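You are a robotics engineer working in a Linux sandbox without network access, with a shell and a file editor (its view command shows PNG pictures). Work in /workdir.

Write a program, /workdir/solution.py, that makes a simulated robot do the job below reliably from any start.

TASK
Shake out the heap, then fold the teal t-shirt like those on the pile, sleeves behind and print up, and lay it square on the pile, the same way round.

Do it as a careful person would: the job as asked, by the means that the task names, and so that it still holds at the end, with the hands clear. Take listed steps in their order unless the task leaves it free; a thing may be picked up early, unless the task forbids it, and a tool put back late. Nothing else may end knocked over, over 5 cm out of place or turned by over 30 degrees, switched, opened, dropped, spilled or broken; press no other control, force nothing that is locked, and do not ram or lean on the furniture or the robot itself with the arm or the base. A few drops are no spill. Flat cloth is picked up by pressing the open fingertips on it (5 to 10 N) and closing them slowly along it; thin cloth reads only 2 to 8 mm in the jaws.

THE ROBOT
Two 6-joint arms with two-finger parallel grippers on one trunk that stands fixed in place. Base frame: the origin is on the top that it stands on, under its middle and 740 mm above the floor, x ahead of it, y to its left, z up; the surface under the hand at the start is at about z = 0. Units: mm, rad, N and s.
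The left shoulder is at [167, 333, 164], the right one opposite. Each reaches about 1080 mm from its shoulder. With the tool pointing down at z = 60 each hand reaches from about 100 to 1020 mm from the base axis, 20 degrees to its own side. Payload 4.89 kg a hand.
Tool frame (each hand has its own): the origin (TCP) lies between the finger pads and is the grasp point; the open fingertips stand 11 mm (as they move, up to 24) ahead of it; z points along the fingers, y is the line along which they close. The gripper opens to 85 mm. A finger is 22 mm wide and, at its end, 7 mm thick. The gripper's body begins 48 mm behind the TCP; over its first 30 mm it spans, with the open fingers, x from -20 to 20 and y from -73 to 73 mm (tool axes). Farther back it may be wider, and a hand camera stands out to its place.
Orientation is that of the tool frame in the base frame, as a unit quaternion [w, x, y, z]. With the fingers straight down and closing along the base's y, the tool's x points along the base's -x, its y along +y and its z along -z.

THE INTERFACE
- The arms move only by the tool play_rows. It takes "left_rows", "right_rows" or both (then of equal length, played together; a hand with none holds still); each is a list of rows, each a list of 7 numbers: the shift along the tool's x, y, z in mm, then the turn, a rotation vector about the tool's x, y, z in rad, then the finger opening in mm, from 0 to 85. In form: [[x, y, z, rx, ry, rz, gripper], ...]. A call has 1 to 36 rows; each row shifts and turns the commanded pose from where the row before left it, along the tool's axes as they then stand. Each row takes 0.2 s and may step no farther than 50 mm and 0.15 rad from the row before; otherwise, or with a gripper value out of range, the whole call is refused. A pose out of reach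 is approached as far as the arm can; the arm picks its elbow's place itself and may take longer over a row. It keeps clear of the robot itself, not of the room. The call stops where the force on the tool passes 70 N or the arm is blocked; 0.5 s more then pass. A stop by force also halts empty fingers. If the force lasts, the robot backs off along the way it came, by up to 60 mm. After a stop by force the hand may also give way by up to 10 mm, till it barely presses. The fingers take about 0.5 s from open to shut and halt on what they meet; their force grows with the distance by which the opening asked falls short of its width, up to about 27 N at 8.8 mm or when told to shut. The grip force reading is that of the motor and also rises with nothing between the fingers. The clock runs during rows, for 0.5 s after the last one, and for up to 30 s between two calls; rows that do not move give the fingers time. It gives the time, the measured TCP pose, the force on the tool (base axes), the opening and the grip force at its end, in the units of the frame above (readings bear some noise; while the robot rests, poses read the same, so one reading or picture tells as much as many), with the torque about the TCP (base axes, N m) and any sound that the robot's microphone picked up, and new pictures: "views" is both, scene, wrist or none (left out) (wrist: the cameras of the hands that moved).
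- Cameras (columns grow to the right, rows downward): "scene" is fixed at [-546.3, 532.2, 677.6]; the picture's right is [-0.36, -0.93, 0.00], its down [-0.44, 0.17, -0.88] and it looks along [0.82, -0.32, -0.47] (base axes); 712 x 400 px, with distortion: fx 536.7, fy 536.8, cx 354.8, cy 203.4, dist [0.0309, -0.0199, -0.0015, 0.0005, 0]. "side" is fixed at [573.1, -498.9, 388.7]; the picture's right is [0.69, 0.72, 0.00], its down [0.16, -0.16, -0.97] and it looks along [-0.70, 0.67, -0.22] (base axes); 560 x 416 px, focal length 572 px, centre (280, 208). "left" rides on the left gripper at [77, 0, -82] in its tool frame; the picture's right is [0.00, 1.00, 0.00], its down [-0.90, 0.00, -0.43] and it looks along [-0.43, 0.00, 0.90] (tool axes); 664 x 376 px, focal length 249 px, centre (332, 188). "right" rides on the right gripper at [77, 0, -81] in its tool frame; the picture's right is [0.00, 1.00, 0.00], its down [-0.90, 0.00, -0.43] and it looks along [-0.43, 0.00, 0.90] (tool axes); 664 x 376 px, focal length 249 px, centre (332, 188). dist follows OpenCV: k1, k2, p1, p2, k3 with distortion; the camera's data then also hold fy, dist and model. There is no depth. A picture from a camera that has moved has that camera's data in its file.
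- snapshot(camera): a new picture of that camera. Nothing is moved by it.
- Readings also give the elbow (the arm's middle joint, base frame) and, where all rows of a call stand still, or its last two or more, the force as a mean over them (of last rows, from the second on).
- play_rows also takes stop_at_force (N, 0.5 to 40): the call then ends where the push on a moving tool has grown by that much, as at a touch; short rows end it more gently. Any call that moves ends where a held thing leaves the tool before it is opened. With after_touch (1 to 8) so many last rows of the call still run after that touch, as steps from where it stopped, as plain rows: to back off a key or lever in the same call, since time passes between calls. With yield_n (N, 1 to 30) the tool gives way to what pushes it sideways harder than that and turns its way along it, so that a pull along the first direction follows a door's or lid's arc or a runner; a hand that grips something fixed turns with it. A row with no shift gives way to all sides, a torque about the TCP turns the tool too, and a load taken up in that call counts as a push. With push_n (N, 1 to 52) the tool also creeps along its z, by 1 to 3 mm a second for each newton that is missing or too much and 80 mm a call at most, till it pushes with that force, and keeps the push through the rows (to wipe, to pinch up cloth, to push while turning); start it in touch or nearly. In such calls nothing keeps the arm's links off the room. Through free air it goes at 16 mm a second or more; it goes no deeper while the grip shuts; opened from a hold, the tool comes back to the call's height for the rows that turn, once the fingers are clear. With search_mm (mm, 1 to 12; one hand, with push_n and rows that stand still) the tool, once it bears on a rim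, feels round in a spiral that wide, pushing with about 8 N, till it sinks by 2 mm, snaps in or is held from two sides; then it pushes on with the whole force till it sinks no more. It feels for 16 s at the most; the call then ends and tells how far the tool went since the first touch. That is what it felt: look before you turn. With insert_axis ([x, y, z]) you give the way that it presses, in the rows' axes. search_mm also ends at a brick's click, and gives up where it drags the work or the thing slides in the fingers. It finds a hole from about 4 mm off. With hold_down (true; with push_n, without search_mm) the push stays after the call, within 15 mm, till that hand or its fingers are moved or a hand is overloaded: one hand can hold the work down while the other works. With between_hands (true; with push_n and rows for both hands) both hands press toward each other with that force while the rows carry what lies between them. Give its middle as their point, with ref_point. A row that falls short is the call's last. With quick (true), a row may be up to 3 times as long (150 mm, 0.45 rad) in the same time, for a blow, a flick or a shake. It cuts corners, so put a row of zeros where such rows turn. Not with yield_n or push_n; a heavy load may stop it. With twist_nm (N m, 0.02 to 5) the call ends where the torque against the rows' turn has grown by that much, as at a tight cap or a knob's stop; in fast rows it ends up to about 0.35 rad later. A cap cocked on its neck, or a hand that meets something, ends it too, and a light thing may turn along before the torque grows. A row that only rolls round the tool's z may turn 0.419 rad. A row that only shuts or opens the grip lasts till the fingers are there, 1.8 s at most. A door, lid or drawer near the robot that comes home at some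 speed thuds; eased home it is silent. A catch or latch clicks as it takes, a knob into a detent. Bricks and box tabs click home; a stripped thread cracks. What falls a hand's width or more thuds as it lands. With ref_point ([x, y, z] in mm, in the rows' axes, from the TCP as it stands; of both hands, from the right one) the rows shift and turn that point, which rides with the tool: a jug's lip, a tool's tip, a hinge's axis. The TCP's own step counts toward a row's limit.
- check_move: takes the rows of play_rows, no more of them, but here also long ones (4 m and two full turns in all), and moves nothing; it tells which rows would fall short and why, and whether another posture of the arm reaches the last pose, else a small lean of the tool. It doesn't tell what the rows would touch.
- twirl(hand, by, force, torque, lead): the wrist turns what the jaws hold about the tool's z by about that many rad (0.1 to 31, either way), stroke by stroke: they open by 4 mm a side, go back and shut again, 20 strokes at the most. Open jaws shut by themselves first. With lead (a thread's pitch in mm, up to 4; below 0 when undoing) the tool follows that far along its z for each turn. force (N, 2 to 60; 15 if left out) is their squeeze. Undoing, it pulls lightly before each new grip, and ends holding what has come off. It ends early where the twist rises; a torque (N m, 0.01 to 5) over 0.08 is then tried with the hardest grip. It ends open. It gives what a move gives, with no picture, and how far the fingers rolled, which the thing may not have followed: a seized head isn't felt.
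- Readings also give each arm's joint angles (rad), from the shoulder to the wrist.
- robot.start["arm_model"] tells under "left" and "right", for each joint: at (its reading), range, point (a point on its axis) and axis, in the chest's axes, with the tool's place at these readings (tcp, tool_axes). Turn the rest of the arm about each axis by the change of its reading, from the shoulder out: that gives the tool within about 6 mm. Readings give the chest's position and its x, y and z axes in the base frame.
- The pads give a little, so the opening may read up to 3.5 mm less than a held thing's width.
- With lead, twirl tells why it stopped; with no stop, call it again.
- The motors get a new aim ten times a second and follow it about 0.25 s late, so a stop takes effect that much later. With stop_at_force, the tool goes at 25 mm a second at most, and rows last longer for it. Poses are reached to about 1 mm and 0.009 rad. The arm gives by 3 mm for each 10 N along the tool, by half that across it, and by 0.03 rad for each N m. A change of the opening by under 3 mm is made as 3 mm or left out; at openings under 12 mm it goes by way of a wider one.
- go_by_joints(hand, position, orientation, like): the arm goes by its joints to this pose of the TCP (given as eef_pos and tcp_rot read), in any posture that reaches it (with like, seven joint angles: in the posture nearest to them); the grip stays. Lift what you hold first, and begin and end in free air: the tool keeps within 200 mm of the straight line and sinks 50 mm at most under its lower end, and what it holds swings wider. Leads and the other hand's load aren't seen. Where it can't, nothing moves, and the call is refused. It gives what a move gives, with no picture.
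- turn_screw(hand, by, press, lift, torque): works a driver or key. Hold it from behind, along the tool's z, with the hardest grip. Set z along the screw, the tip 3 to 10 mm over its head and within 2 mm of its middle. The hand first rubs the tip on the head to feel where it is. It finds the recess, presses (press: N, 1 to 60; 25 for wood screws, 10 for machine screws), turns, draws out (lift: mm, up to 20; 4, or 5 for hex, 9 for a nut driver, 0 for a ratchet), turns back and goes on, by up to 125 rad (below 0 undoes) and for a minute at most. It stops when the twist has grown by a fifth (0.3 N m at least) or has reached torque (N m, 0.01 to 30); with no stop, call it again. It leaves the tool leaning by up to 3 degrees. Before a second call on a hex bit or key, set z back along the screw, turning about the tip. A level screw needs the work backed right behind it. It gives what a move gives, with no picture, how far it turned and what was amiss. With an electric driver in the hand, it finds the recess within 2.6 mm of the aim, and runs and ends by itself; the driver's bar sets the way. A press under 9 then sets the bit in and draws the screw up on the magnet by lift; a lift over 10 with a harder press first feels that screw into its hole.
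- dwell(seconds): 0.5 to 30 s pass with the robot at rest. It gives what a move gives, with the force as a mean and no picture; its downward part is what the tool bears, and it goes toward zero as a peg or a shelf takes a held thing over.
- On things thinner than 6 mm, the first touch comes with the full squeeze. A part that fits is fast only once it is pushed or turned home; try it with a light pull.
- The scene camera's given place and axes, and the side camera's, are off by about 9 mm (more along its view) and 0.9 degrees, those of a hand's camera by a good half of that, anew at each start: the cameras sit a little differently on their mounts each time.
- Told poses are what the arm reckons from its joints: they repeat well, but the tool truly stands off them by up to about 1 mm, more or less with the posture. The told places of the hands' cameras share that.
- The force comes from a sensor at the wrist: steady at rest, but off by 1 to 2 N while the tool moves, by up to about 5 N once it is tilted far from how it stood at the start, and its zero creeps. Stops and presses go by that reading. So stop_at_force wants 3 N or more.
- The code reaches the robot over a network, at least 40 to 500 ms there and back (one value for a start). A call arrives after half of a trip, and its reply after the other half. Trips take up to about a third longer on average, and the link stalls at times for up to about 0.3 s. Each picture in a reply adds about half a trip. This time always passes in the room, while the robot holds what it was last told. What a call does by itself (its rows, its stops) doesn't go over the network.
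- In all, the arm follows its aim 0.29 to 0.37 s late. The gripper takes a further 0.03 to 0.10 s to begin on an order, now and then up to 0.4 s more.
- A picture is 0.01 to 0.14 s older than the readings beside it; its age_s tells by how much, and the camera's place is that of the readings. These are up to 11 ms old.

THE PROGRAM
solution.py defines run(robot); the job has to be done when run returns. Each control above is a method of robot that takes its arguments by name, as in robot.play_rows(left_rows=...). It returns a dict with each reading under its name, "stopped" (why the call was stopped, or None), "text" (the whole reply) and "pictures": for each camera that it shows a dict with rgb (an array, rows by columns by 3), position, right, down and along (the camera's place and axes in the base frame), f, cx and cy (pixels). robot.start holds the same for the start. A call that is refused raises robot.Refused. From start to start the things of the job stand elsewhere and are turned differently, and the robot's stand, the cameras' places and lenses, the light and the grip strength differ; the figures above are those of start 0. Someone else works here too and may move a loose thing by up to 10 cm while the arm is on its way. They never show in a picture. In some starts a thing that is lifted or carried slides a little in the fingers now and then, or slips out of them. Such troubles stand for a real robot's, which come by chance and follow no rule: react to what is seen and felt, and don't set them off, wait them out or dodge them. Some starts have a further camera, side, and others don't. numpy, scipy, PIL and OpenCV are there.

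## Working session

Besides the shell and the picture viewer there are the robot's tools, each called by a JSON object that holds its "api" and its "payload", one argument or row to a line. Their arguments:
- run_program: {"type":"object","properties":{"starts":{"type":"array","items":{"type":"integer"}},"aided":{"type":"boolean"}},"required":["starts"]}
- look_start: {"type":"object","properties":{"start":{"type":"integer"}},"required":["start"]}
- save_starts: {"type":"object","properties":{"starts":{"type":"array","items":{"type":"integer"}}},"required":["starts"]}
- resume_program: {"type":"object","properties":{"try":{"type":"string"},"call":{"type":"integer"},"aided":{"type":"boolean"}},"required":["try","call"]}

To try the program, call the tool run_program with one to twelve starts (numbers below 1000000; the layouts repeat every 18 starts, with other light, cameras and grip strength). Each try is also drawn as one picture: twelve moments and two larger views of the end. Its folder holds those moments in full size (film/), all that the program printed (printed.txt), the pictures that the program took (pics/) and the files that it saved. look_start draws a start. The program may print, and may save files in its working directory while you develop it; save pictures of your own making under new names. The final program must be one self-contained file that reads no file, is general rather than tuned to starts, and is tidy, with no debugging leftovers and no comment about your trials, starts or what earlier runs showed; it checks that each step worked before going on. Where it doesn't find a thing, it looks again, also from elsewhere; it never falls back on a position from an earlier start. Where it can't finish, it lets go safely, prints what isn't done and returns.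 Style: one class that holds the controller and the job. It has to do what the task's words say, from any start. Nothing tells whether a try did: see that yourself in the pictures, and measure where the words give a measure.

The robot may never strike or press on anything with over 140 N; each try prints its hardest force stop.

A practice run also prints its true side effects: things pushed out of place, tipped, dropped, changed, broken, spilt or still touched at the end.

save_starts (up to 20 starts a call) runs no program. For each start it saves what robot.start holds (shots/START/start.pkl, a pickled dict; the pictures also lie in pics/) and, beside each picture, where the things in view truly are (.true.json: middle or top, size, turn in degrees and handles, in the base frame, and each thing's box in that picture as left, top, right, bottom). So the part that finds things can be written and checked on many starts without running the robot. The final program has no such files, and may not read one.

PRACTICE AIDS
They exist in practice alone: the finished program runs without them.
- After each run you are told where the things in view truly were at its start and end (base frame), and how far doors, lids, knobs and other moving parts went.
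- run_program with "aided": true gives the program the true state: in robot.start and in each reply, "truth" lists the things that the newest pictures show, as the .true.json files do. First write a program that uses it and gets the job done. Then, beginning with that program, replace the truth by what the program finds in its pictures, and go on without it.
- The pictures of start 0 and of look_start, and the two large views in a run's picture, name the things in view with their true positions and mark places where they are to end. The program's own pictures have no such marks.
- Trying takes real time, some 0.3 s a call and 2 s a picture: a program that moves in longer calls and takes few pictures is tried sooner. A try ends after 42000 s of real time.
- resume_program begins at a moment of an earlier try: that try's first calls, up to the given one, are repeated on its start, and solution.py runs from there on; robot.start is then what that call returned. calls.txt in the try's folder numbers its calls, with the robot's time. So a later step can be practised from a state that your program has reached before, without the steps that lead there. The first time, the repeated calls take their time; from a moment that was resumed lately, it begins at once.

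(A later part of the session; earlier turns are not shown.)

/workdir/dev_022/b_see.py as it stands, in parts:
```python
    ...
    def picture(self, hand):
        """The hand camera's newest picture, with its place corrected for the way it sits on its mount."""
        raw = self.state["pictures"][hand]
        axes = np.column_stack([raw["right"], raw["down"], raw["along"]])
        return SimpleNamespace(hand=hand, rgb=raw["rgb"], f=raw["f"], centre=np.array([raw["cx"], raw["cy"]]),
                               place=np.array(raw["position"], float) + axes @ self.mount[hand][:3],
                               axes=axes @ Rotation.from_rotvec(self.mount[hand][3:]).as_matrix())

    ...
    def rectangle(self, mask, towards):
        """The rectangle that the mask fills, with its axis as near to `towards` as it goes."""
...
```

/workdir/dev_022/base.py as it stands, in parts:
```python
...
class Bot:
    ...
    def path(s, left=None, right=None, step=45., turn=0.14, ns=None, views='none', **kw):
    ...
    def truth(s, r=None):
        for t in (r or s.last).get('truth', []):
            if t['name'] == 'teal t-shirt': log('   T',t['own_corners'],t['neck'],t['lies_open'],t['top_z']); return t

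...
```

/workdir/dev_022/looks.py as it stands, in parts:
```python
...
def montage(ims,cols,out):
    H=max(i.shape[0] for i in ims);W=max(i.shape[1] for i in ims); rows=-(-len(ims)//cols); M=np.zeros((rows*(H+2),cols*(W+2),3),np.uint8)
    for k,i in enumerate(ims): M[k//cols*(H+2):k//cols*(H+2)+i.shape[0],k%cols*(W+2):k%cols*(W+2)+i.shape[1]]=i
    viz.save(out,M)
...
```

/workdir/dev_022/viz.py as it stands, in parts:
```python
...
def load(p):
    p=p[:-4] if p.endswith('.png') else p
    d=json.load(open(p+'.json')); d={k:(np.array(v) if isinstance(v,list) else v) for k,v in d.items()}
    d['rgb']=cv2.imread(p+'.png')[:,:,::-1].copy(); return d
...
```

View /workdir/tmp/m.png

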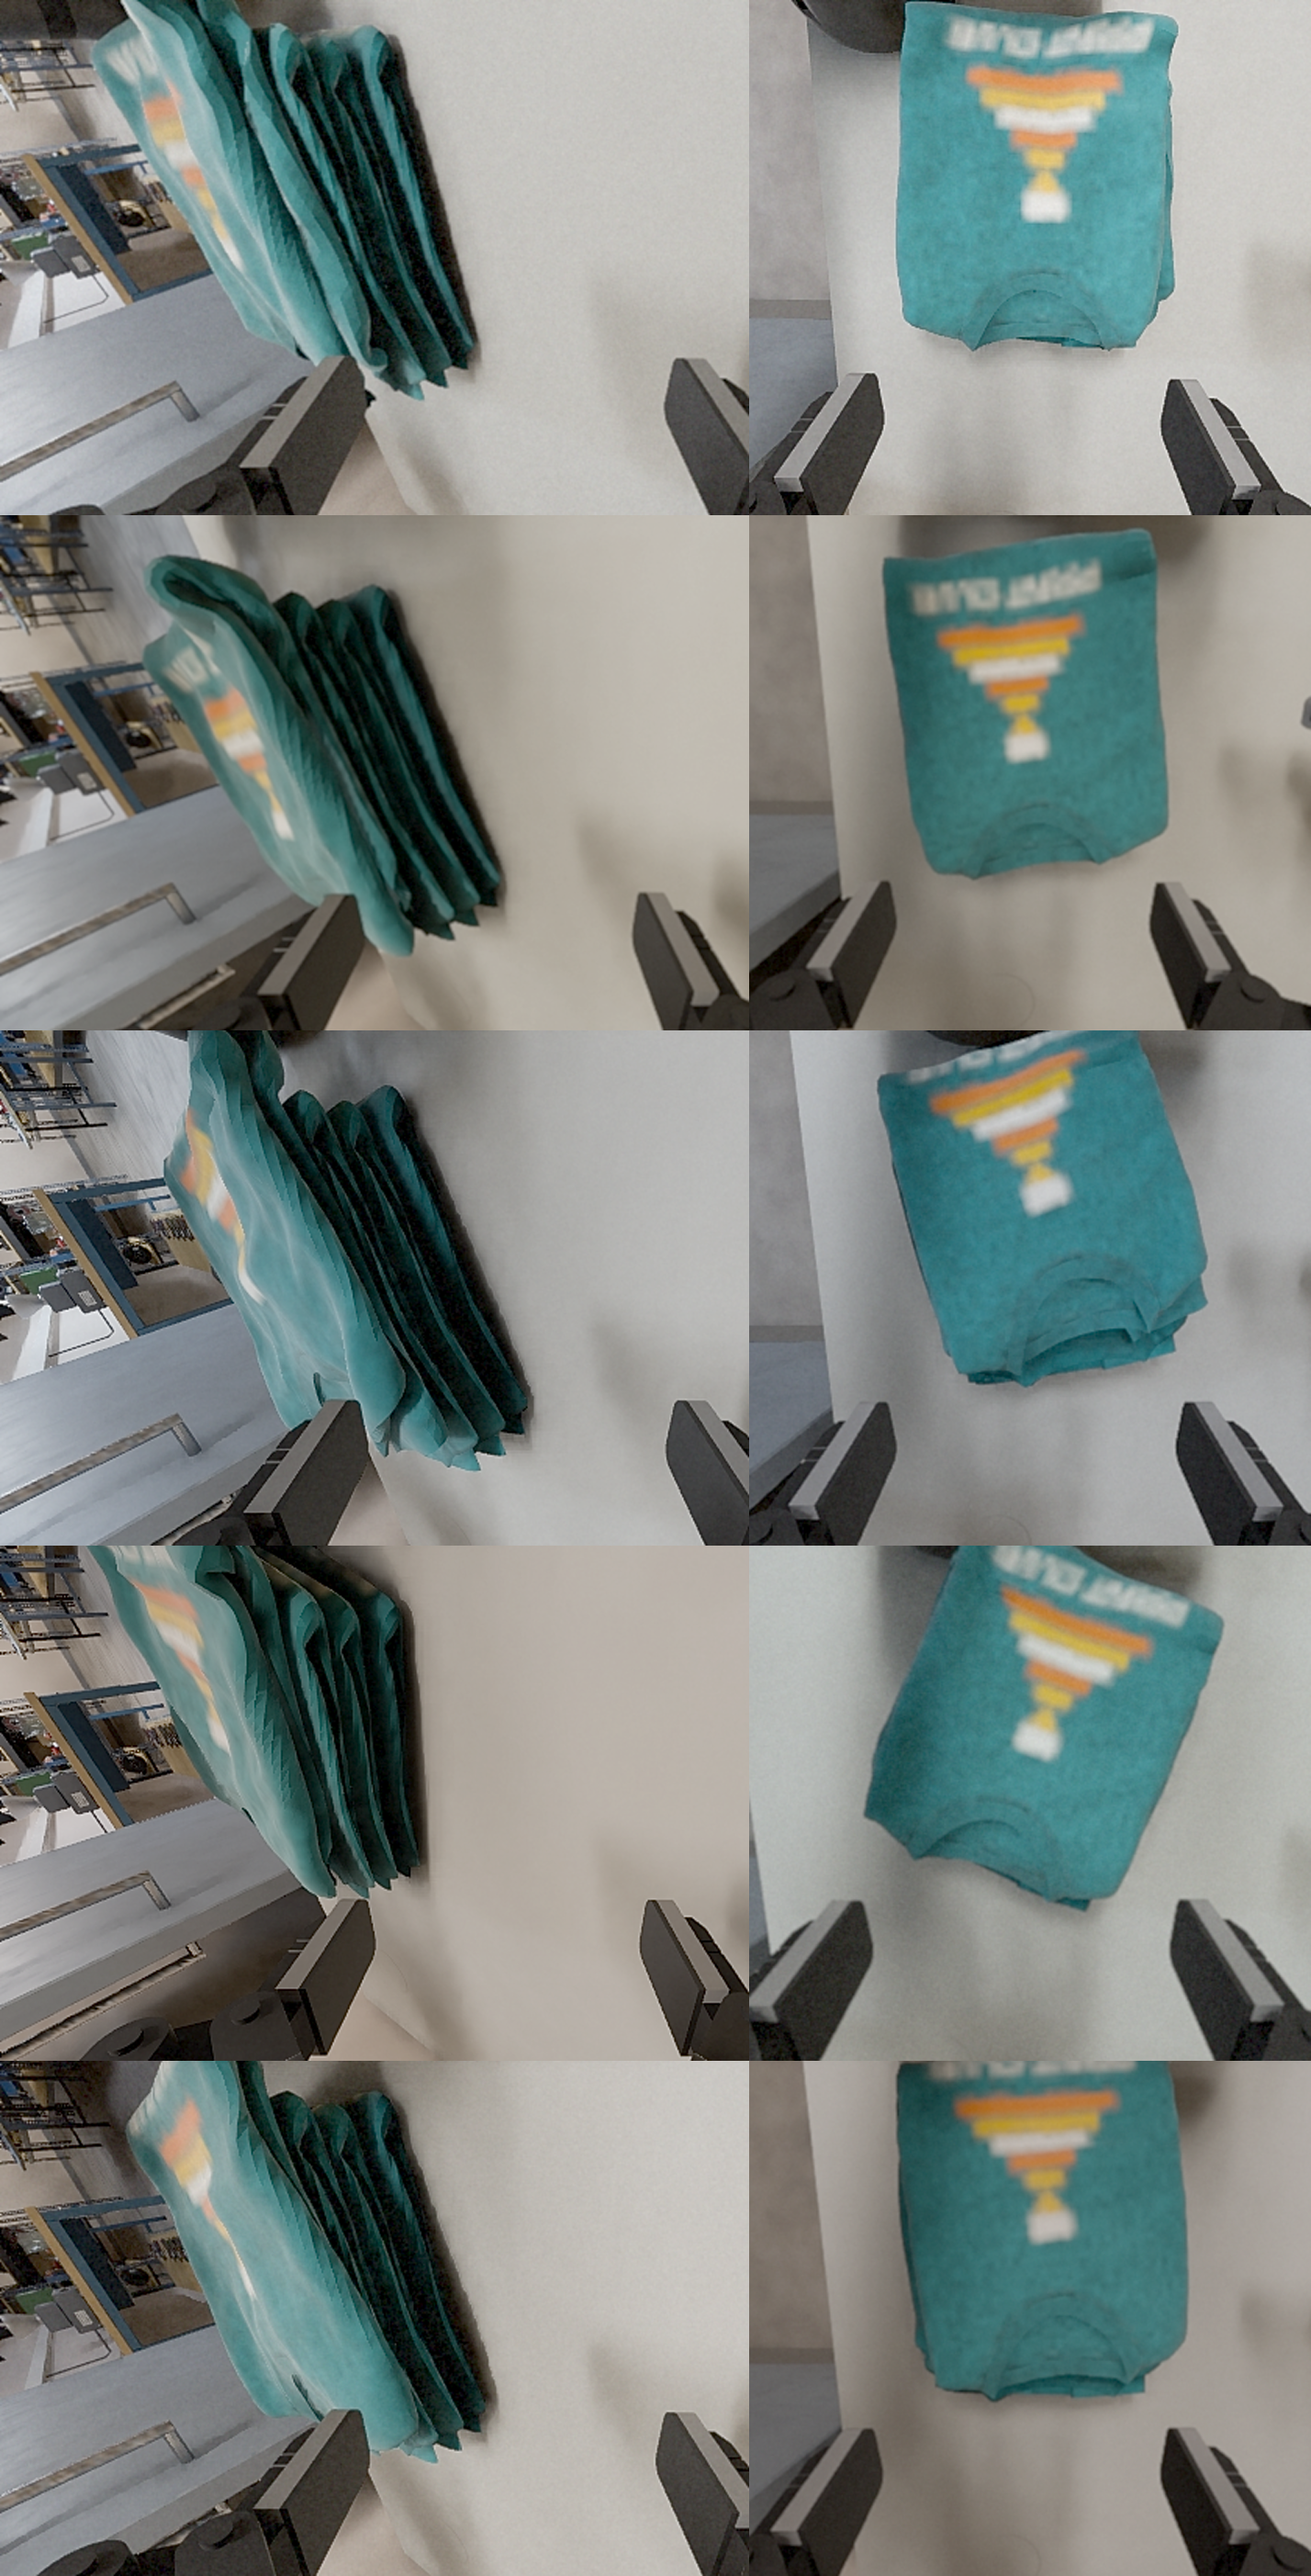

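View /workdir/runs/022_start46/film.png

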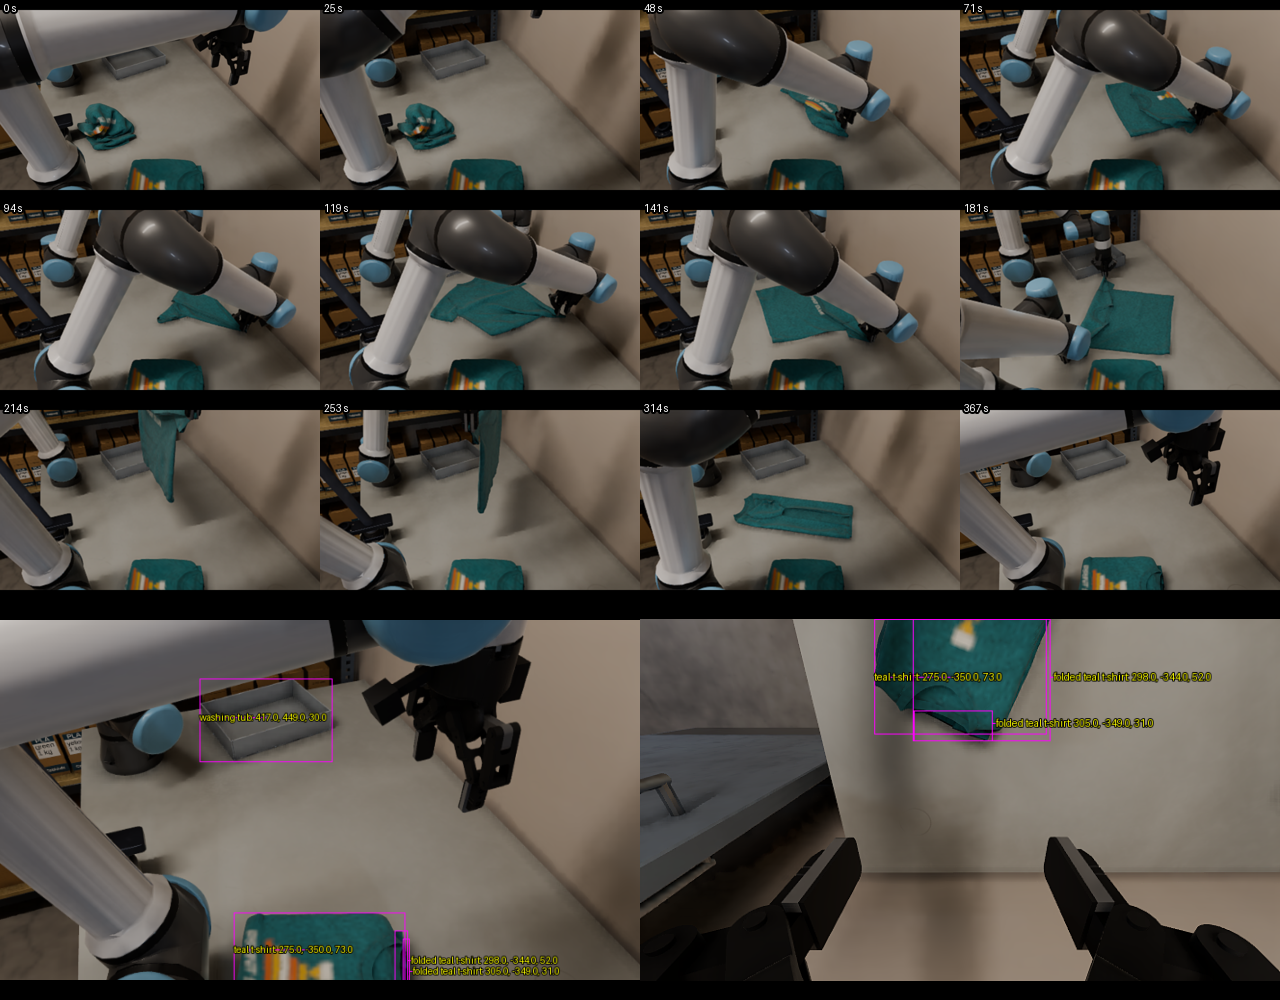

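```bash
cd /workdir; XR="(60,790)" YR="(-330,500)" python3 dev/looks.py tmp/m.png 6 2.6 runs/022_start36:4,5,6,7,8,9,10,11,12 runs/022_start40:8,9,10,11,12,13 runs/022_start52:13,14,15,16,17,18 runs/022_start61:4,5,6,7,13,14 runs/022_start53:4,6,7; cat tmp/sites.py
```

```text
import sys; A=sys.argv[1:]; sys.argv=['x']; sys.path.insert(0,'/workdir/tmp')
exec(open('/workdir/tmp/dry2.py').read().split("if __name__")[0])
sys.path.insert(0,'/workdir/dev'); import looks
ims=[]
for s in range(18):
    t=time.process_time(); r,J=setup(s); m=poly(J,J.world(J.site,TEMPL)); im=np.full(GRID_X.shape+(3,),220,np.uint8); im[J.free<-4]=90; im[m]=(0,150,150); im[GRID_X>J.wall]=120
    for b,R in ((J.base['left'],76),(J.base['right'],76),((0,0),45)): im[np.hypot(GRID_X-b[0],GRID_Y-b[1])<R]=0
    im=cv2.resize(im[::-1,::-1][20:,90:600],None,fx=.6,fy=.6,interpolation=cv2.INTER_AREA); cv2.putText(im,'%d %s %d f%d'%(s,J.site.top.astype(int).tolist(),round(bearing(J.site.down)),J.free[m].min()+5),(2,12),0,.45,(255,0,0),1); ims.append(im)
print(time.process_time()-t); looks.montage(ims,6,'/workdir/tmp/a.png')
```

View /workdir/tmp/m.png

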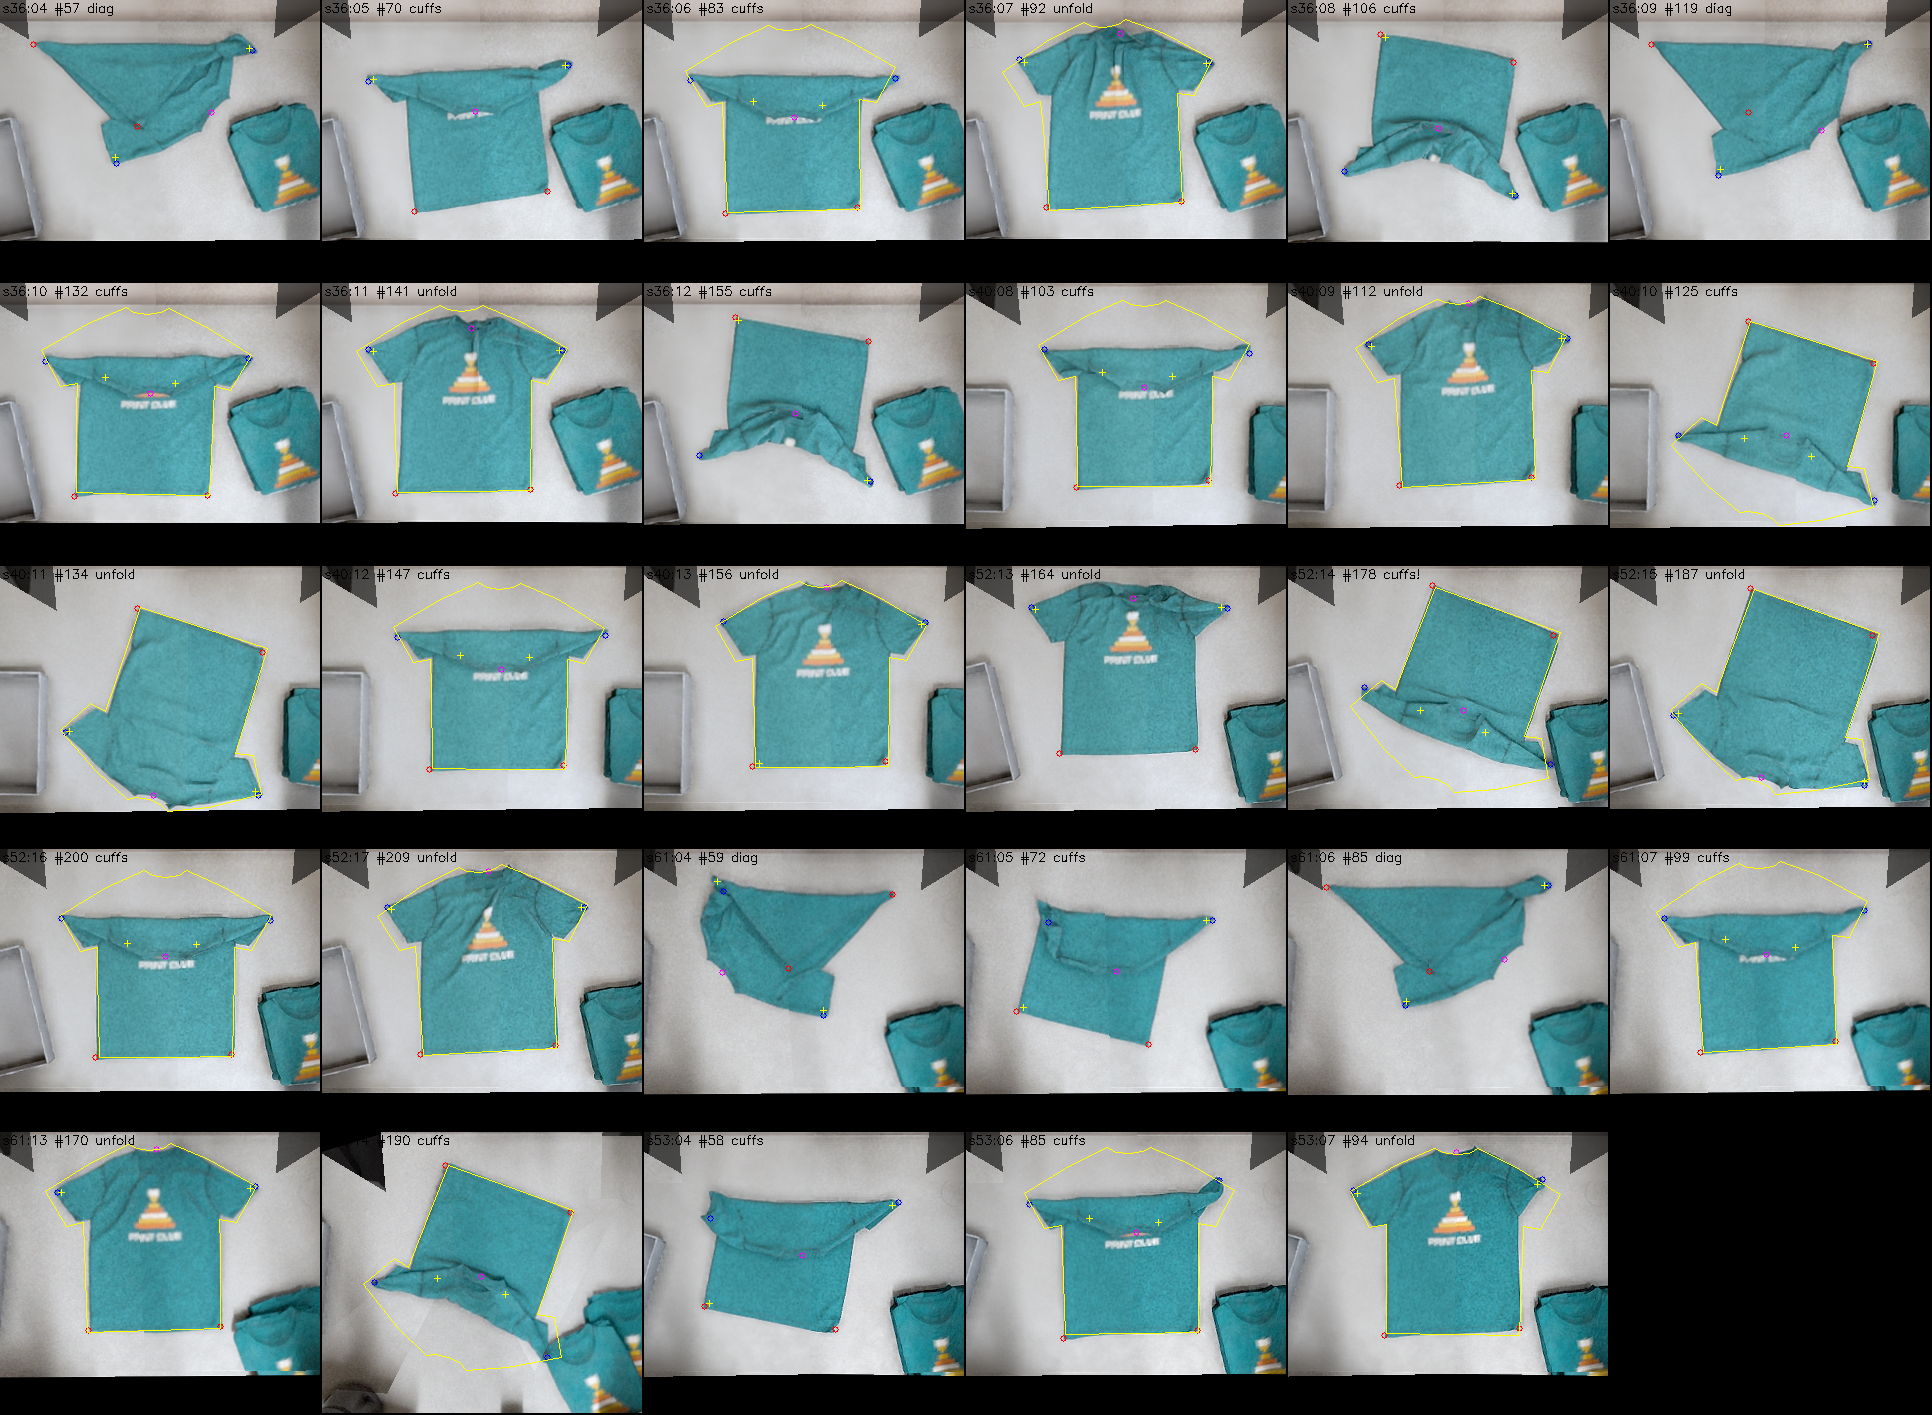

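```bash
cd /workdir; cat tmp/dry2.py tmp/dry3.py dev/fake.py; python3 tmp/sites.py
```

```text
import sys,os,runpy,pickle,time,json,glob
import numpy as np, cv2
from types import SimpleNamespace as NS
os.makedirs('/workdir/tmp/start1',exist_ok=True); os.chdir('/workdir/tmp/start1'); sys.path.insert(0,'/workdir/dev')
import fake
open('log.txt','w').close()
src=open('/workdir/solution.py').read()
G={'__name__':'sol'}; exec(compile(src,'solution.py','exec'),G); globals().update({k:v for k,v in G.items() if k not in('__name__','time','os','glob')})
PILES={7:(259,-248,-73),0:(381,-218,-70),1:(270,-270,-92),2:(429,-318,-101),3:(323,-231,-117),4:(344,-334,-94),5:(372,-346,-90),6:(315,-322,-94),8:(334,-367,-95),9:(309,-350,-80),10:(298,-344,-114),11:(290,-273,-90),13:(312,-374,-88),14:(246,-202,-119),15:(449,-352,-74),16:(313,-284,-81),17:(265,-257,-80)}
TUBS={7:(411,600,-5),0:(311,527,12),1:(329,591,-1),2:(394,498,-7),3:(334,581,0),4:(364,486,-1),5:(337,472,9),6:(416,493,9),10:(417,449,10),11:(409,612,0),14:(324,590,10),15:(394,482,23),17:(401,588,-17)}
TEMPL=np.vstack([OUTLINE,OUTLINE[::-1]*[1,-1]])
def poly(J,pts):
    return cv2.fillPoly(np.zeros(GRID_X.shape,np.uint8),[J.index(pts)[:,::-1].astype(np.int32)],1)>0
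def mkview(J,top,ang,uv=TEMPL,ink=False):
    d=heading(ang); pts=np.array(top)+uv@np.array([d,across(d)]); m=poly(J,pts)
    k=poly(J,np.array(top)+np.array([(110,-60),(110,60),(225,60),(225,-60)])@np.array([d,across(d)])) if ink else m&False
    c=np.dstack([0.15+0.8*k,0.5+0*k,0.5+0*k]); return J.describe(m,c)
TUBS.update({8:(391,487,1),9:(397,485,-2),12:(409,533,-12),13:(381,520,-4),16:(362,497,14)})
LAY=pickle.load(open('/workdir/tmp/layouts.pkl','rb'))
def setup(s,grow=3):
    r=fake.Fake(s); J=Dev(r); J.pile=LAY[s]['pile']; J.wall=LAY[s]['wall']
    tx,ty,ta=TUBS[s]; tub=J.filled(J.box(NS(centre=np.array([tx,ty]),axis=heading(ta),length=288,width=218),grow))
    J.clutter=np.maximum.accumulate(tub|(GRID_Y>600),axis=1); J.clutter[:100]|=J.clutter[100]; J.clutter_top=62
    J.choose_site(); return r,J
def step(J,r,name,f):
    t=time.process_time(); t0=r.t; J.ran=0; J.info=''
    J.play({h:[J.vary(J.pose(h),z=max(J.pose(h)[2],160),grip=85)] for h in HANDS},check=False)
    try: J.photograph0({h:(450,J.middle+140*SIDE[h],490,0,-9,0) for h in HANDS})
    except Trouble as e: print('  [look]',e,end='')
    try: res=f(); msg='ok'
    except Trouble as e: msg='FAIL '+str(e); res=None
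    print(f' {name}:{(J.info if msg=="ok" else msg) if res is not False else "NO"}'+(f'[{J.ran}]' if J.ran else '')+(f'({time.process_time()-t:.0f}s)' if time.process_time()-t>4 else ''),end='',flush=True); return res
_p=Dev.pinch; _r=Dev.release
def pinch(J,plan,*a,**k):
    J.info=' '+''.join(h[0] for h in plan.grasps)+'/'.join('%d'%np.linalg.norm(g[LEAN]) for g in plan.grasps.values()); _p(J,plan,*a,**k)
def release(J,w,*a,**k):
    J.info+='>'+'/'.join('%d'%np.linalg.norm(J.pose(h)[LEAN]) for h in HANDS); _r(J,w,*a,**k)
_s=Dev.smooth_off
def smooth_off(J,go):
    f=lambda:' '+'|'.join('%d,%d,%d'%(wrap(p[YAW]-bearing(go)-90*SIDE[h]),p[LEAN]@go,p[LEAN]@across(go)) for h,p in J.poses().items())
    J.info+=' L%d'%J.L+f(); _s(J,go); J.info+=f()+' r%d'%J.room(J.poses()).min()
Dev.smooth_off=smooth_off
Dev.pinch=pinch; Dev.release=release
def photograph0(self,goals):
    goals = self.ease({h: [[*goals[h], 85.0] if h in goals else self.rest(h)] for h in HANDS})
    self.travel({h: goals[h][0] for h in HANDS})
Dev.photograph0=photograph0

STRIP=np.array([(13,0),(0,56),(22,99),(482,95),(482,-95),(22,-99),(0,-56)],float); HALFV=STRIP.copy(); HALFV[3:5,0]=244
def side_at_site(J,v,sh,side,up=False):
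    cuff,corner=(J.corner_near(v,J.landmark(sh,k,side),60) for k in (CUFF,HEM))
    ends_on=-side if up else side
    a,b=(J.landmark(J.site,k,ends_on) for k in (CUFF,HEM)); go=ends_on*across(unit(b-a)); end=(a+b)/2-12*go
    return J.lay_out(v,[cuff,corner][::ends_on],end,go,515,taut=False,sided=True)
def suite(J,r,what):
    a=bearing(J.site.down); sh=J.site; v=mkview(J,sh.top,a)
    if 's' in what:
        for side in (1,-1): step(J,r,'lay%+d'%side,lambda:side_at_site(J,v,sh,side))
    if 'u' in what:
        for side in (1,-1): step(J,r,'flip%+d'%side,lambda:side_at_site(J,v,sh,side,True))
    if 't' in what:
        t=NS(top=np.array([min(J.wall-65,680)+125,J.middle]),down=heading(180)); vt=mkview(J,t.top,180,np.vstack([OUTLINE[4:],OUTLINE[:3:-1]*[1,-1]]))
        for up in (0,1):
            for side in (1,-1): step(J,r,'T%d%+d'%(up,side),lambda:side_at_site(J,vt,t,side,up))
    if 'f' in what:
        for side in (1,-1): step(J,r,'fold%+d'%side,lambda:J.fold_side(v,sh,side))
    if 'b' in what: step(J,r,'half',lambda:J.fold_half(mkview(J,sh.top,a,STRIP),sh))
    if 'p' in what:
        step(J,r,'pile',lambda:J.put_on_pile(mkview(J,sh.top,a,HALFV),sh))
if __name__=='__main__':
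  for s in map(int,sys.argv[2].split(',')) if len(sys.argv)>2 else sorted(PILES):
    r,J=setup(s)
    if len(sys.argv)>3: x,y,a=eval(sys.argv[3]); J.site=NS(top=np.array([x,y],float),down=heading(a))
    print('\ns',s,'site',J.site.top,round(bearing(J.site.down)),'mid',J.middle,end=''); suite(J,r,sys.argv[1])
  print()
import sys; A=sys.argv[1:]; sys.argv=['x']; sys.path.insert(0,'/workdir/tmp')
from dry2 import *
TEE=np.array([(122,274),(205,222),(199,178),(484,173),(484,-173),(199,-178),(205,-222),(122,-274)],float)
def tee(J,end,go,uv=TEE):
    sh=NS(top=np.array(end)+122*np.array(go),down=-np.array(go)); v=mkview(J,sh.top,bearing(sh.down),uv); return v,sh,J.find_cuffs(v,sh)
Dev.stretch=lambda J,line:550
_lo=Dev.lay_out
def lay_out(J,v,c,end=None,go=(1,0),*a,**k):
    ok=_lo(J,v,c,end,go,*a,**k)
    if ok: J.info+=' go%d'%bearing(go); J.lastlay=(end,np.array(go))
    return ok
Dev.lay_out=lay_out
def lay(J,r,name,src,flip,up,uv=TEE):
    v,sh,c=tee(J,*src,uv); J.lastlay=None
    step(J,r,name,lambda:J.lay_by_cuffs(v,c,flip,up)); return J.lastlay
def unf(J,r,src):
    v,sh,c=tee(J,*src); fl=NS(crease={s:J.world(sh,(122,90*s)) for s in (1,-1)},edges={s:J.world(sh,(220,90*s)) for s in (1,-1)})
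    step(J,r,'unfold',lambda:J.unfold(fl))
if __name__=='__main__':
  for s in map(int,A[1].split(',')):
    r,J=setup(s); sh=J.site; print('\ns',s,'site',J.site.top,round(bearing(J.site.down)),'free',*[round(float(J.lookup(J.free,J.landmark(sh,CUFF,k)))) for k in (1,-1)],end='')
    far=(np.array([min(J.wall-65,680),J.middle]),heading(0))
    if 'k' in A[0]: site=lay(J,r,'AK',far,True,True); site and unf(J,r,site)
    if 'a' in A[0]: a=lay(J,r,'AF',far,False,True); a and unf(J,r,a); a and lay(J,r,'>site',a,True,True,TEMPL)
    if 'c' in A[0]:
        c=lay(J,r,'BK',far,False,False); c and lay(J,r,'>site',c,True,True)
        c=lay(J,r,'BF',far,True,False); c and unf(J,r,c); c and lay(J,r,'>site',c,True,True,TEMPL)
    suite(J,r,A[0])
  print()
"""Kinematic stand-in for the robot: no cloth; replays given pictures."""
import numpy as np, pickle, sys
from scipy.spatial.transform import Rotation as Rot
sys.path.insert(0,'/workdir/dev')
import kin
class Fake:
    class Refused(Exception): pass
    def __init__(s,start=0,looks=None):
        s.start=pickle.load(open(f'/workdir/shots/{start}/start.pkl','rb')); s.st=dict(s.start); s._n=1; s.looks=looks or []; s.t=0
        s.q={h:np.array(s.start[h+'_joint angles'])[kin.IDX] for h in ('left','right')}
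    def play_rows(s,left_rows=None,right_rows=None,views='none',quick=False,**kw):
        s._n+=1; st=dict(s.st); st['stopped']=None; st['text']=''
        for h,rows in (('left',left_rows),('right',right_rows)):
            if rows is None: continue
            assert len(rows)<=36
            w,x,y,z=st[h+'_tcp_rot']; R=Rot.from_quat([x,y,z,w]).as_matrix(); p=np.array(st[h+'_eef_pos'],float)
            for k,r in enumerate(rows):
                assert np.linalg.norm(r[:3])<=(150 if quick else 50) and np.linalg.norm(r[3:6])<=(.45 if quick else .15),(r,quick)
                assert not(quick and 'push_n' in kw)
                p=p+R@r[:3]; R=R@Rot.from_rotvec(r[3:6]).as_matrix()
                s.q[h],e=kin.ik(h,p,R,s.q[h])
                if e>3: print('   IK FAIL',h,p.round(),e)
                if 'stop_at_force' in kw and abs(r[2])<1 and k>=3: break
            x,y,z,w=Rot.from_matrix(R).as_quat(); st[h+'_tcp_rot']=[w,x,y,z]; st[h+'_eef_pos']=p.tolist(); st[h+'_grip_width']=max(rows[-1][6],4.)
            st[h+'_joint angles']=np.insert(s.q[h],2,0).tolist(); n=len(rows)
        s.t+=n*.2+.8; st['time_s']=s.t
        if views!='none' and s.looks:
            L=s.looks.pop(0) if len(s.looks)>1 else s.looks[0]; st['pictures']=L['pictures']; st['truth']=L['truth']
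        s.st=st; return st
    def check_move(s,**k): return {}
0.21186160800000042
```

```bash
cd /workdir; cat > dev/flaps.py <<'E'
"""usage: flaps.py 022:49:7,9 ... ; flap close-ups with finger footprints"""
import sys,glob,pickle,numpy as np,cv2
sys.path.insert(0,'/workdir/dev'); import looks
ims=[]
for a in sys.argv[1:]:
    r,s,ks=a.split(':')
    for k in ks.split(','):
        d=pickle.load(open(f'/workdir/runs/{r}_start{s}/look{int(k):02d}.pkl','rb'))
        m=sorted(d['marks'][:2],key=lambda p:-p[1]); mid=(m[0]+m[1])/2; ac=(m[0]-m[1])/np.linalg.norm(m[0]-m[1]); ax=np.array([ac[1],-ac[0]])
        t=[t for t in d['truth'] if t['name']=='teal t-shirt'][0]; sg=np.sign((np.mean(t['own_corners'][:2],0)[:2]-mid)@ax)
        res=0.6; U,V=np.meshgrid(np.arange(70,-70,-res),np.arange(140,-140,-res),indexing='ij'); P=np.dstack([mid+U[...,None]*ax+V[...,None]*ac,7+0*U]); out=[]
        for c in d['pics'][-2:]:
            D=P-c['position']; dep=D@c['along']
            im=cv2.remap(c['rgb'],(c['cx']+c['f']*(D@c['right'])/dep-.5).astype('f4'),(c['cy']+c['f']*(D@c['down'])/dep-.5).astype('f4'),cv2.INTER_CUBIC).astype(float)
            g=im[...,1:].mean(-1); out.append((c['position'][1],(150+(g/np.median(g)-1)*330).clip(0,255)))
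        out.sort(key=lambda o:-o[0]); im=np.dstack([np.where(V>0,out[0][1],out[1][1])]*3).astype(np.uint8).copy()
        px=lambda u,v:(int((140-v)/res),int((70-u)/res))
        for p in m:
            v=(p-mid)@ac
            for u0,u1 in ((0,-7),(28,35)): cv2.rectangle(im,px(sg*u0,v-11),px(sg*u1,v+11),(255,255,0),1)
        cv2.putText(im,f'{s}:{k}',(2,12),0,0.5,(255,0,0),1); ims.append(im)
looks.montage(ims,4,'/workdir/tmp/m.png')
E
python3 dev/flaps.py 022:49:7,9 022:39:9,13 022:42:7,12 022:52:8 022:53:12 022:61:9 022:46:8 022:53:8 022:45:5 022:49:12,14 022:46:6,10,12 022:44:10 022:45:8 022:37:5
```

```text
(no output)
```

View /workdir/tmp/m.png

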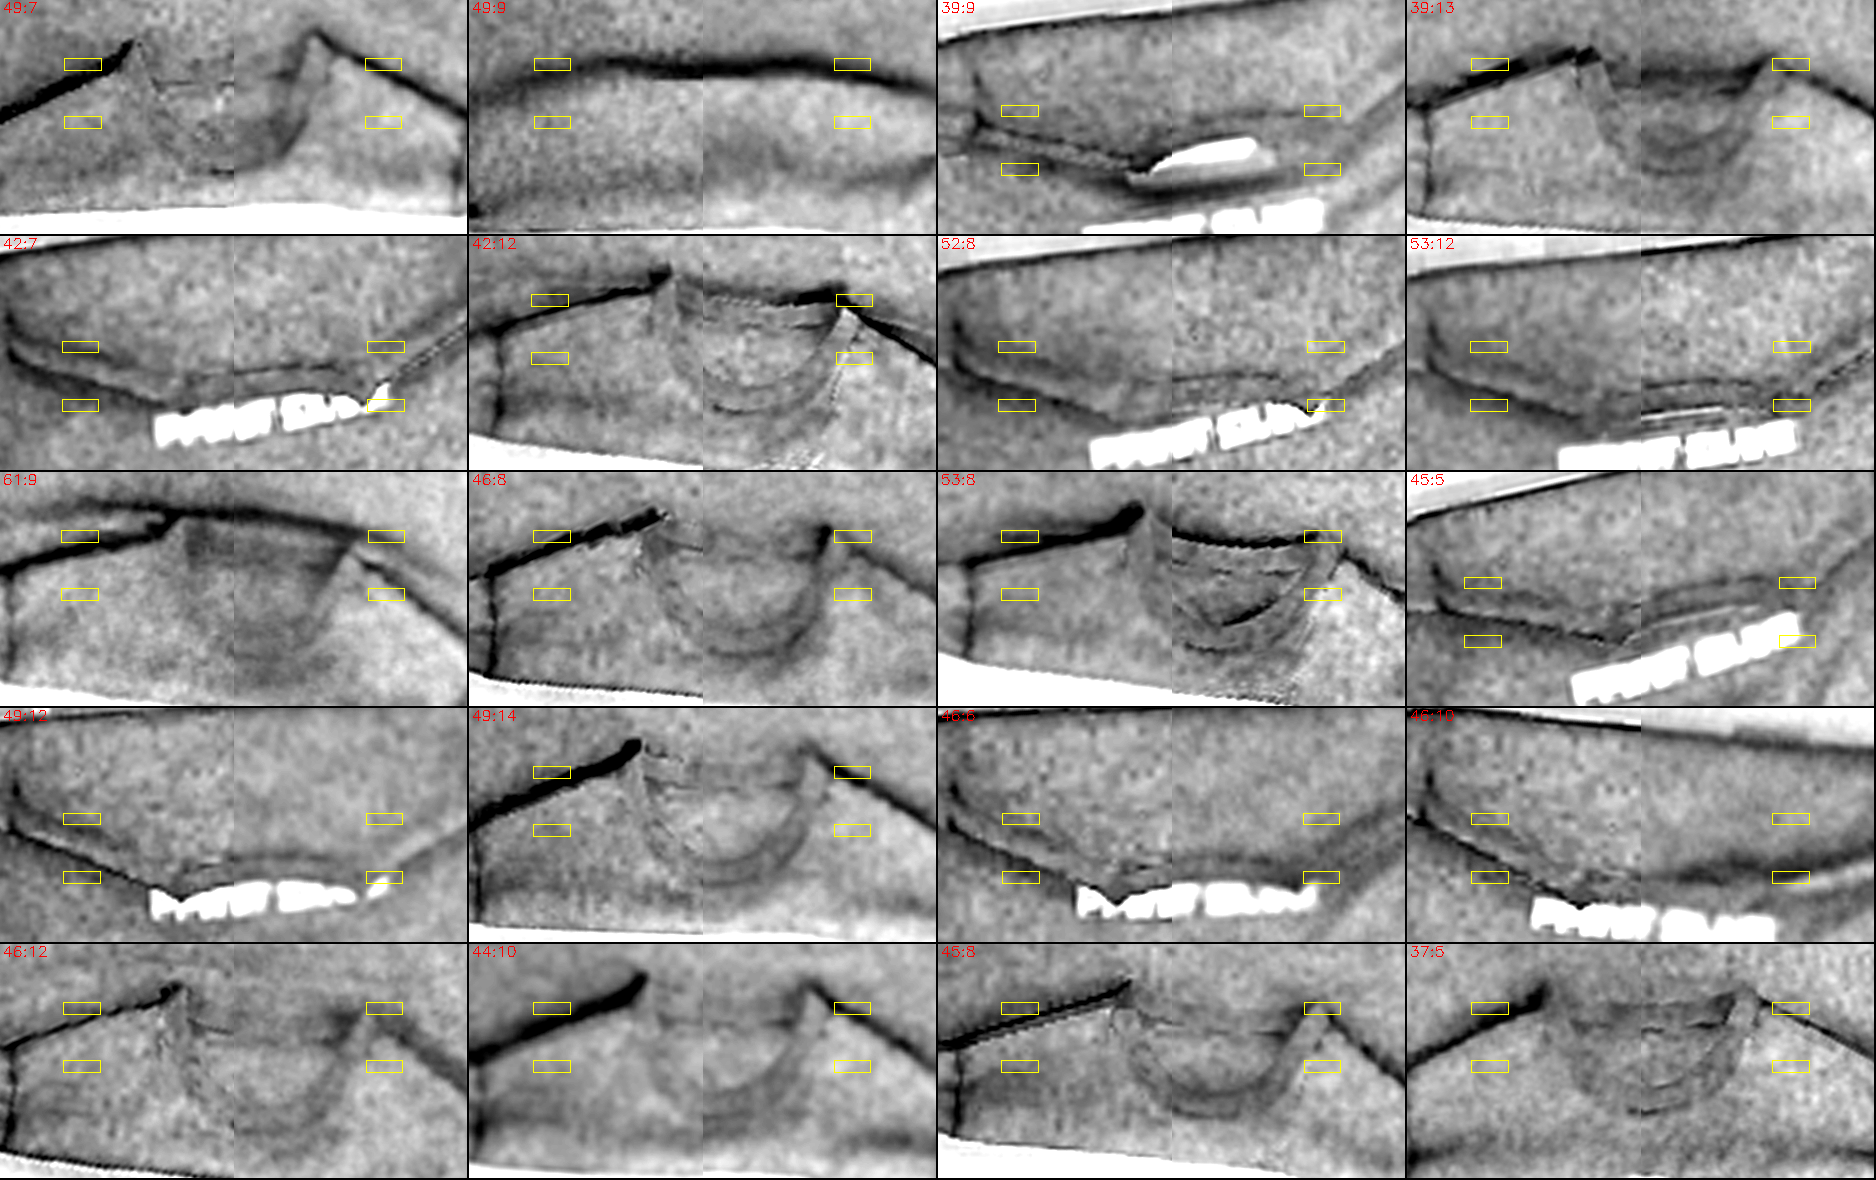

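```bash
cd /workdir; cat dev/snap.py; python3 dev/snap.py 022 | cut -c1-200 | head -60; cat > tmp/drag.py <<'E'
import glob,pickle,numpy as np,re
for d in sorted(glob.glob('/workdir/runs/02[12]_start*')):
    fs=sorted(glob.glob(d+'/look*.pkl')); D=[pickle.load(open(f,'rb')) for f in fs]
    for k in range(1,len(D)):
        if D[k]['label']=='unfold':
            a,b=[[t for t in x['truth'] if t['name']=='teal t-shirt'][0] for x in D[k-1:k+1]]
            if b['lies_open']<0.9: continue
            ha,hb=np.array(a['own_corners'])[:2,:2],np.array(b['own_corners'])[:2,:2]; m=np.array(D[k-1]['marks'][:2])
            up=m.mean(0)-ha.mean(0); L=np.linalg.norm(up); up/=L
            print(d[-2:],k,'site' if up[0]<0 else 'wall','open',b['lies_open'],'hemdrag',((hb-ha)@up).round(),'mark',round(L),'cuffs',((np.array(a['own_corners'])[2:,:2]-ha.mean(0))@up).round(),((np.array(b['own_corners'])[2:,:2]-hb.mean(0))@up).round(),'neck',round((np.array(b['neck'][:2])-hb.mean(0))@up),'top',b['top_z'])
E
python3 tmp/drag.py
```

```text
import sys,glob,re,numpy as np
for d in sorted(glob.glob(f'/workdir/runs/{sys.argv[1]}_start*'),key=lambda d:int(d.split('start')[1])):
    L=open(d+'/log.txt').read().split('\n'); out=[]
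    for i,l in enumerate(L):
        if l.startswith('>>'): act=l[3:].replace('lay_by_','')[:4]
        if l.startswith('run ') and act!='put_' and i+4<len(L) and L[i+2].startswith('   T') and L[i+4].startswith('   T'):
            P=[np.array(eval(x))[:2] for x in re.findall(r'[lr]:\[([^\]]*)\]',L[i+1])]; F=[np.array(eval(x))[:2] for x in re.findall(r'F\[([^\]]*)\]',L[i+1])]
            u=(P[0]-P[1])/np.linalg.norm(P[0]-P[1]); A,B=[np.array(eval(L[i+k].split()[1]))[:,:2] for k in (2,4)]
            k=[np.linalg.norm(A-p,axis=1).argmin() for p in P]
            out.append('%s%d T%.1f %d,%d'%(act,np.linalg.norm(P[0]-P[1]),(F[1]-F[0])@u/2,(B-A)[k[0]]@u,-(B-A)[k[1]]@u))
    print(d.split('start')[1]+':',' | '.join(out))
36: open417 T0.3 2,0 | diag559 T0.8 0,-14 | cuff502 T0.9 -3,-7 | cuff518 T0.2 -2,-1 | cuff419 T0.2 2,3 | diag565 T0.5 -13,-8 | cuff512 T0.1 -1,2 | cuff419 T0.2 7,0 | diag568 T0.6 0,-28 | cuff517 T0.8 
37: open512 T0.0 -7,2 | cuff459 T-0.3 19,9 | cuff509 T-0.1 0,0
39: open449 T0.3 -4,0 | open520 T0.7 -4,0 | cuff449 T0.9 -5,-1 | cuff461 T0.4 -4,-13 | cuff457 T0.3 0,0 | diag537 T0.5 -6,-6 | open397 T0.5 -14,-7 | cuff495 T0.5 6,0 | diag568 T0.4 -10,-1
40: open441 T0.2 2,9 | diag563 T0.5 -7,0 | cuff510 T0.2 0,0 | cuff521 T0.2 -4,-4 | cuff521 T0.2 -2,0 | cuff522 T0.4 -1,-1 | diag578 T0.7 -2,-11 | open495 T0.5 0,3
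42: open342 T0.0 1,0 | cuff329 T0.0 1,-2 | open449 T0.2 -2,0 | diag573 T0.1 -2,-7 | cuff514 T0.1 0,-3 | diag575 T0.2 -5,-2 | cuff515 T0.2 -1,-3 | cuff519 T-0.3 1,0 | diag565 T0.0 -1,-8 | cuff522 T0.3 
44: open323 T0.1 0,0 | diag516 T-0.2 0,0 | diag549 T0.2 -7,-8 | open508 T0.1 0,-4 | open540 T0.1 -16,0 | cuff514 T-0.1 -2,0 | cuff504 T0.2 -1,-6 | cuff528 T-0.5 -1,-3
45: open451 T0.5 2,1 | diag550 T0.2 -1,-1 | cuff464 T0.9 -4,7 | cuff490 T0.2 1,5
46: open406 T-0.3 -5,0 | diag475 T0.4 13,-5 | open365 T-0.3 0,-15 | cuff524 T0.1 -1,-5 | cuff519 T0.1 0,-3 | cuff512 T-0.0 0,-1 | cuff524 T-0.1 0,1
49: open456 T0.2 0,0 | open385 T-0.2 0,-10 | cuff500 T0.1 0,-3 | cuff499 T0.0 5,3 | cuff505 T0.3 -3,-2 | diag561 T0.3 -5,-6 | cuff512 T0.0 0,0 | cuff517 T0.1 0,0
52: open186 T-0.8 8,-8 | open292 T-0.6 0,1 | open464 T0.1 -1,-3 | cuff480 T-0.4 2,0 | diag569 T-0.3 0,-10 | cuff515 T-0.2 -4,-7 | diag565 T0.1 -5,-3 | cuff524 T0.5 0,-19 | cuff523 T-0.5 0,1 | cuff522 
53: open444 T0.1 1,-1 | cuff471 T0.5 3,0 | diag574 T0.4 3,-16 | cuff474 T0.4 -2,21 | cuff489 T0.2 -1,3 | diag556 T0.4 -2,-7 | cuff500 T-0.2 0,0 | diag581 T0.4 -18,-4 | cuff513 T-0.3 -2,-4 | cuff509 T0
61: open361 T0.2 0,0 | diag460 T0.2 0,-5 | cuff446 T0.1 -1,1 | diag565 T0.9 2,-24 | cuff512 T0.9 -2,-6 | cuff486 T0.3 2,3 | open566 T0.7 -20,2 | cuff510 T0.2 -3,-4 | cuff471 T-0.3 0,-5
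12 5 site open 0.92 hemdrag [11.  2.] mark 275 cuffs [286. 335.] [351. 378.] neck 452 top 22.0
13 7 site open 0.94 hemdrag [13.  5.] mark 282 cuffs [339. 329.] [363. 345.] neck 454 top 24.0
14 7 site open 0.94 hemdrag [12. 11.] mark 297 cuffs [336. 316.] [375. 364.] neck 462 top 23.0
15 6 site open 0.96 hemdrag [2. 2.] mark 303 cuffs [345. 346.] [375. 365.] neck 463 top 26.0
16 7 site open 0.93 hemdrag [12. 19.] mark 273 cuffs [324. 318.] [368. 358.] neck 454 top 28.0
18 7 wall open 0.92 hemdrag [13. 16.] mark 301 cuffs [386. 339.] [394. 380.] neck 470 top 28.0
19 9 site open 0.95 hemdrag [7. 7.] mark 277 cuffs [324. 318.] [362. 369.] neck 463 top 23.0
22 8 wall open 0.94 hemdrag [19.  8.] mark 277 cuffs [349. 340.] [361. 376.] neck 473 top 20.0
22 10 site open 0.96 hemdrag [13. 17.] mark 304 cuffs [353. 324.] [375. 364.] neck 468 top 24.0
43 7 site open 0.94 hemdrag [ 9. 10.] mark 289 cuffs [323. 338.] [366. 362.] neck 455 top 23.0
36 6 wall open 0.9 hemdrag [16. 17.] mark 280 cuffs [334. 347.] [360. 385.] neck 444 top 31.0
36 10 wall open 0.9 hemdrag [ 9. 15.] mark 301 cuffs [356. 353.] [366. 371.] neck 425 top 36.0
37 5 site open 0.93 hemdrag [2. 6.] mark 251 cuffs [299. 336.] [343. 365.] neck 449 top 24.0
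40 8 wall open 0.94 hemdrag [5. 8.] mark 284 cuffs [328. 360.] [361. 365.] neck 463 top 21.0
40 10 site open 0.93 hemdrag [10. 14.] mark 285 cuffs [343. 331.] [365. 359.] neck 447 top 22.0
40 12 wall open 0.95 hemdrag [6. 9.] mark 288 cuffs [339. 341.] [365. 376.] neck 459 top 20.0
42 10 wall open 0.9 hemdrag [26.  9.] mark 295 cuffs [329. 361.] [354. 370.] neck 417 top 27.0
44 10 site open 0.94 hemdrag [12. 16.] mark 287 cuffs [343. 329.] [370. 365.] neck 462 top 24.0
45 8 site open 0.95 hemdrag [7. 7.] mark 299 cuffs [356. 352.] [361. 376.] neck 458 top 21.0
46 6 wall open 0.93 hemdrag [ 8. 14.] mark 281 cuffs [350. 336.] [366. 363.] neck 472 top 20.0
46 10 wall open 0.95 hemdrag [10.  7.] mark 296 cuffs [338. 336.] [364. 382.] neck 468 top 18.0
46 12 site open 0.96 hemdrag [-1.  1.] mark 275 cuffs [341. 334.] [366. 371.] neck 460 top 21.0
49 12 wall open 0.95 hemdrag [10.  9.] mark 279 cuffs [335. 357.] [355. 376.] neck 468 top 16.0
49 14 site open 0.95 hemdrag [ 9. 13.] mark 295 cuffs [345. 353.] [374. 372.] neck 467 top 20.0
52 14 site open 0.95 hemdrag [13.  2.] mark 307 cuffs [327. 301.] [376. 374.] neck 448 top 23.0
52 16 wall open 0.93 hemdrag [10. 24.] mark 292 cuffs [349. 362.] [367. 374.] neck 464 top 23.0
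53 6 wall open 0.93 hemdrag [8. 5.] mark 296 cuffs [387. 350.] [382. 380.] neck 466 top 25.0
53 15 wall open 0.92 hemdrag [19.  3.] mark 271 cuffs [318. 356.] [354. 372.] neck 461 top 22.0
61 7 wall open 0.95 hemdrag [7. 4.] mark 270 cuffs [339. 352.] [351. 371.] neck 468 top 26.0
61 12 wall open 0.93 hemdrag [14. 25.] mark 299 cuffs [362. 356.] [375. 349.] neck 465 top 19.0
```

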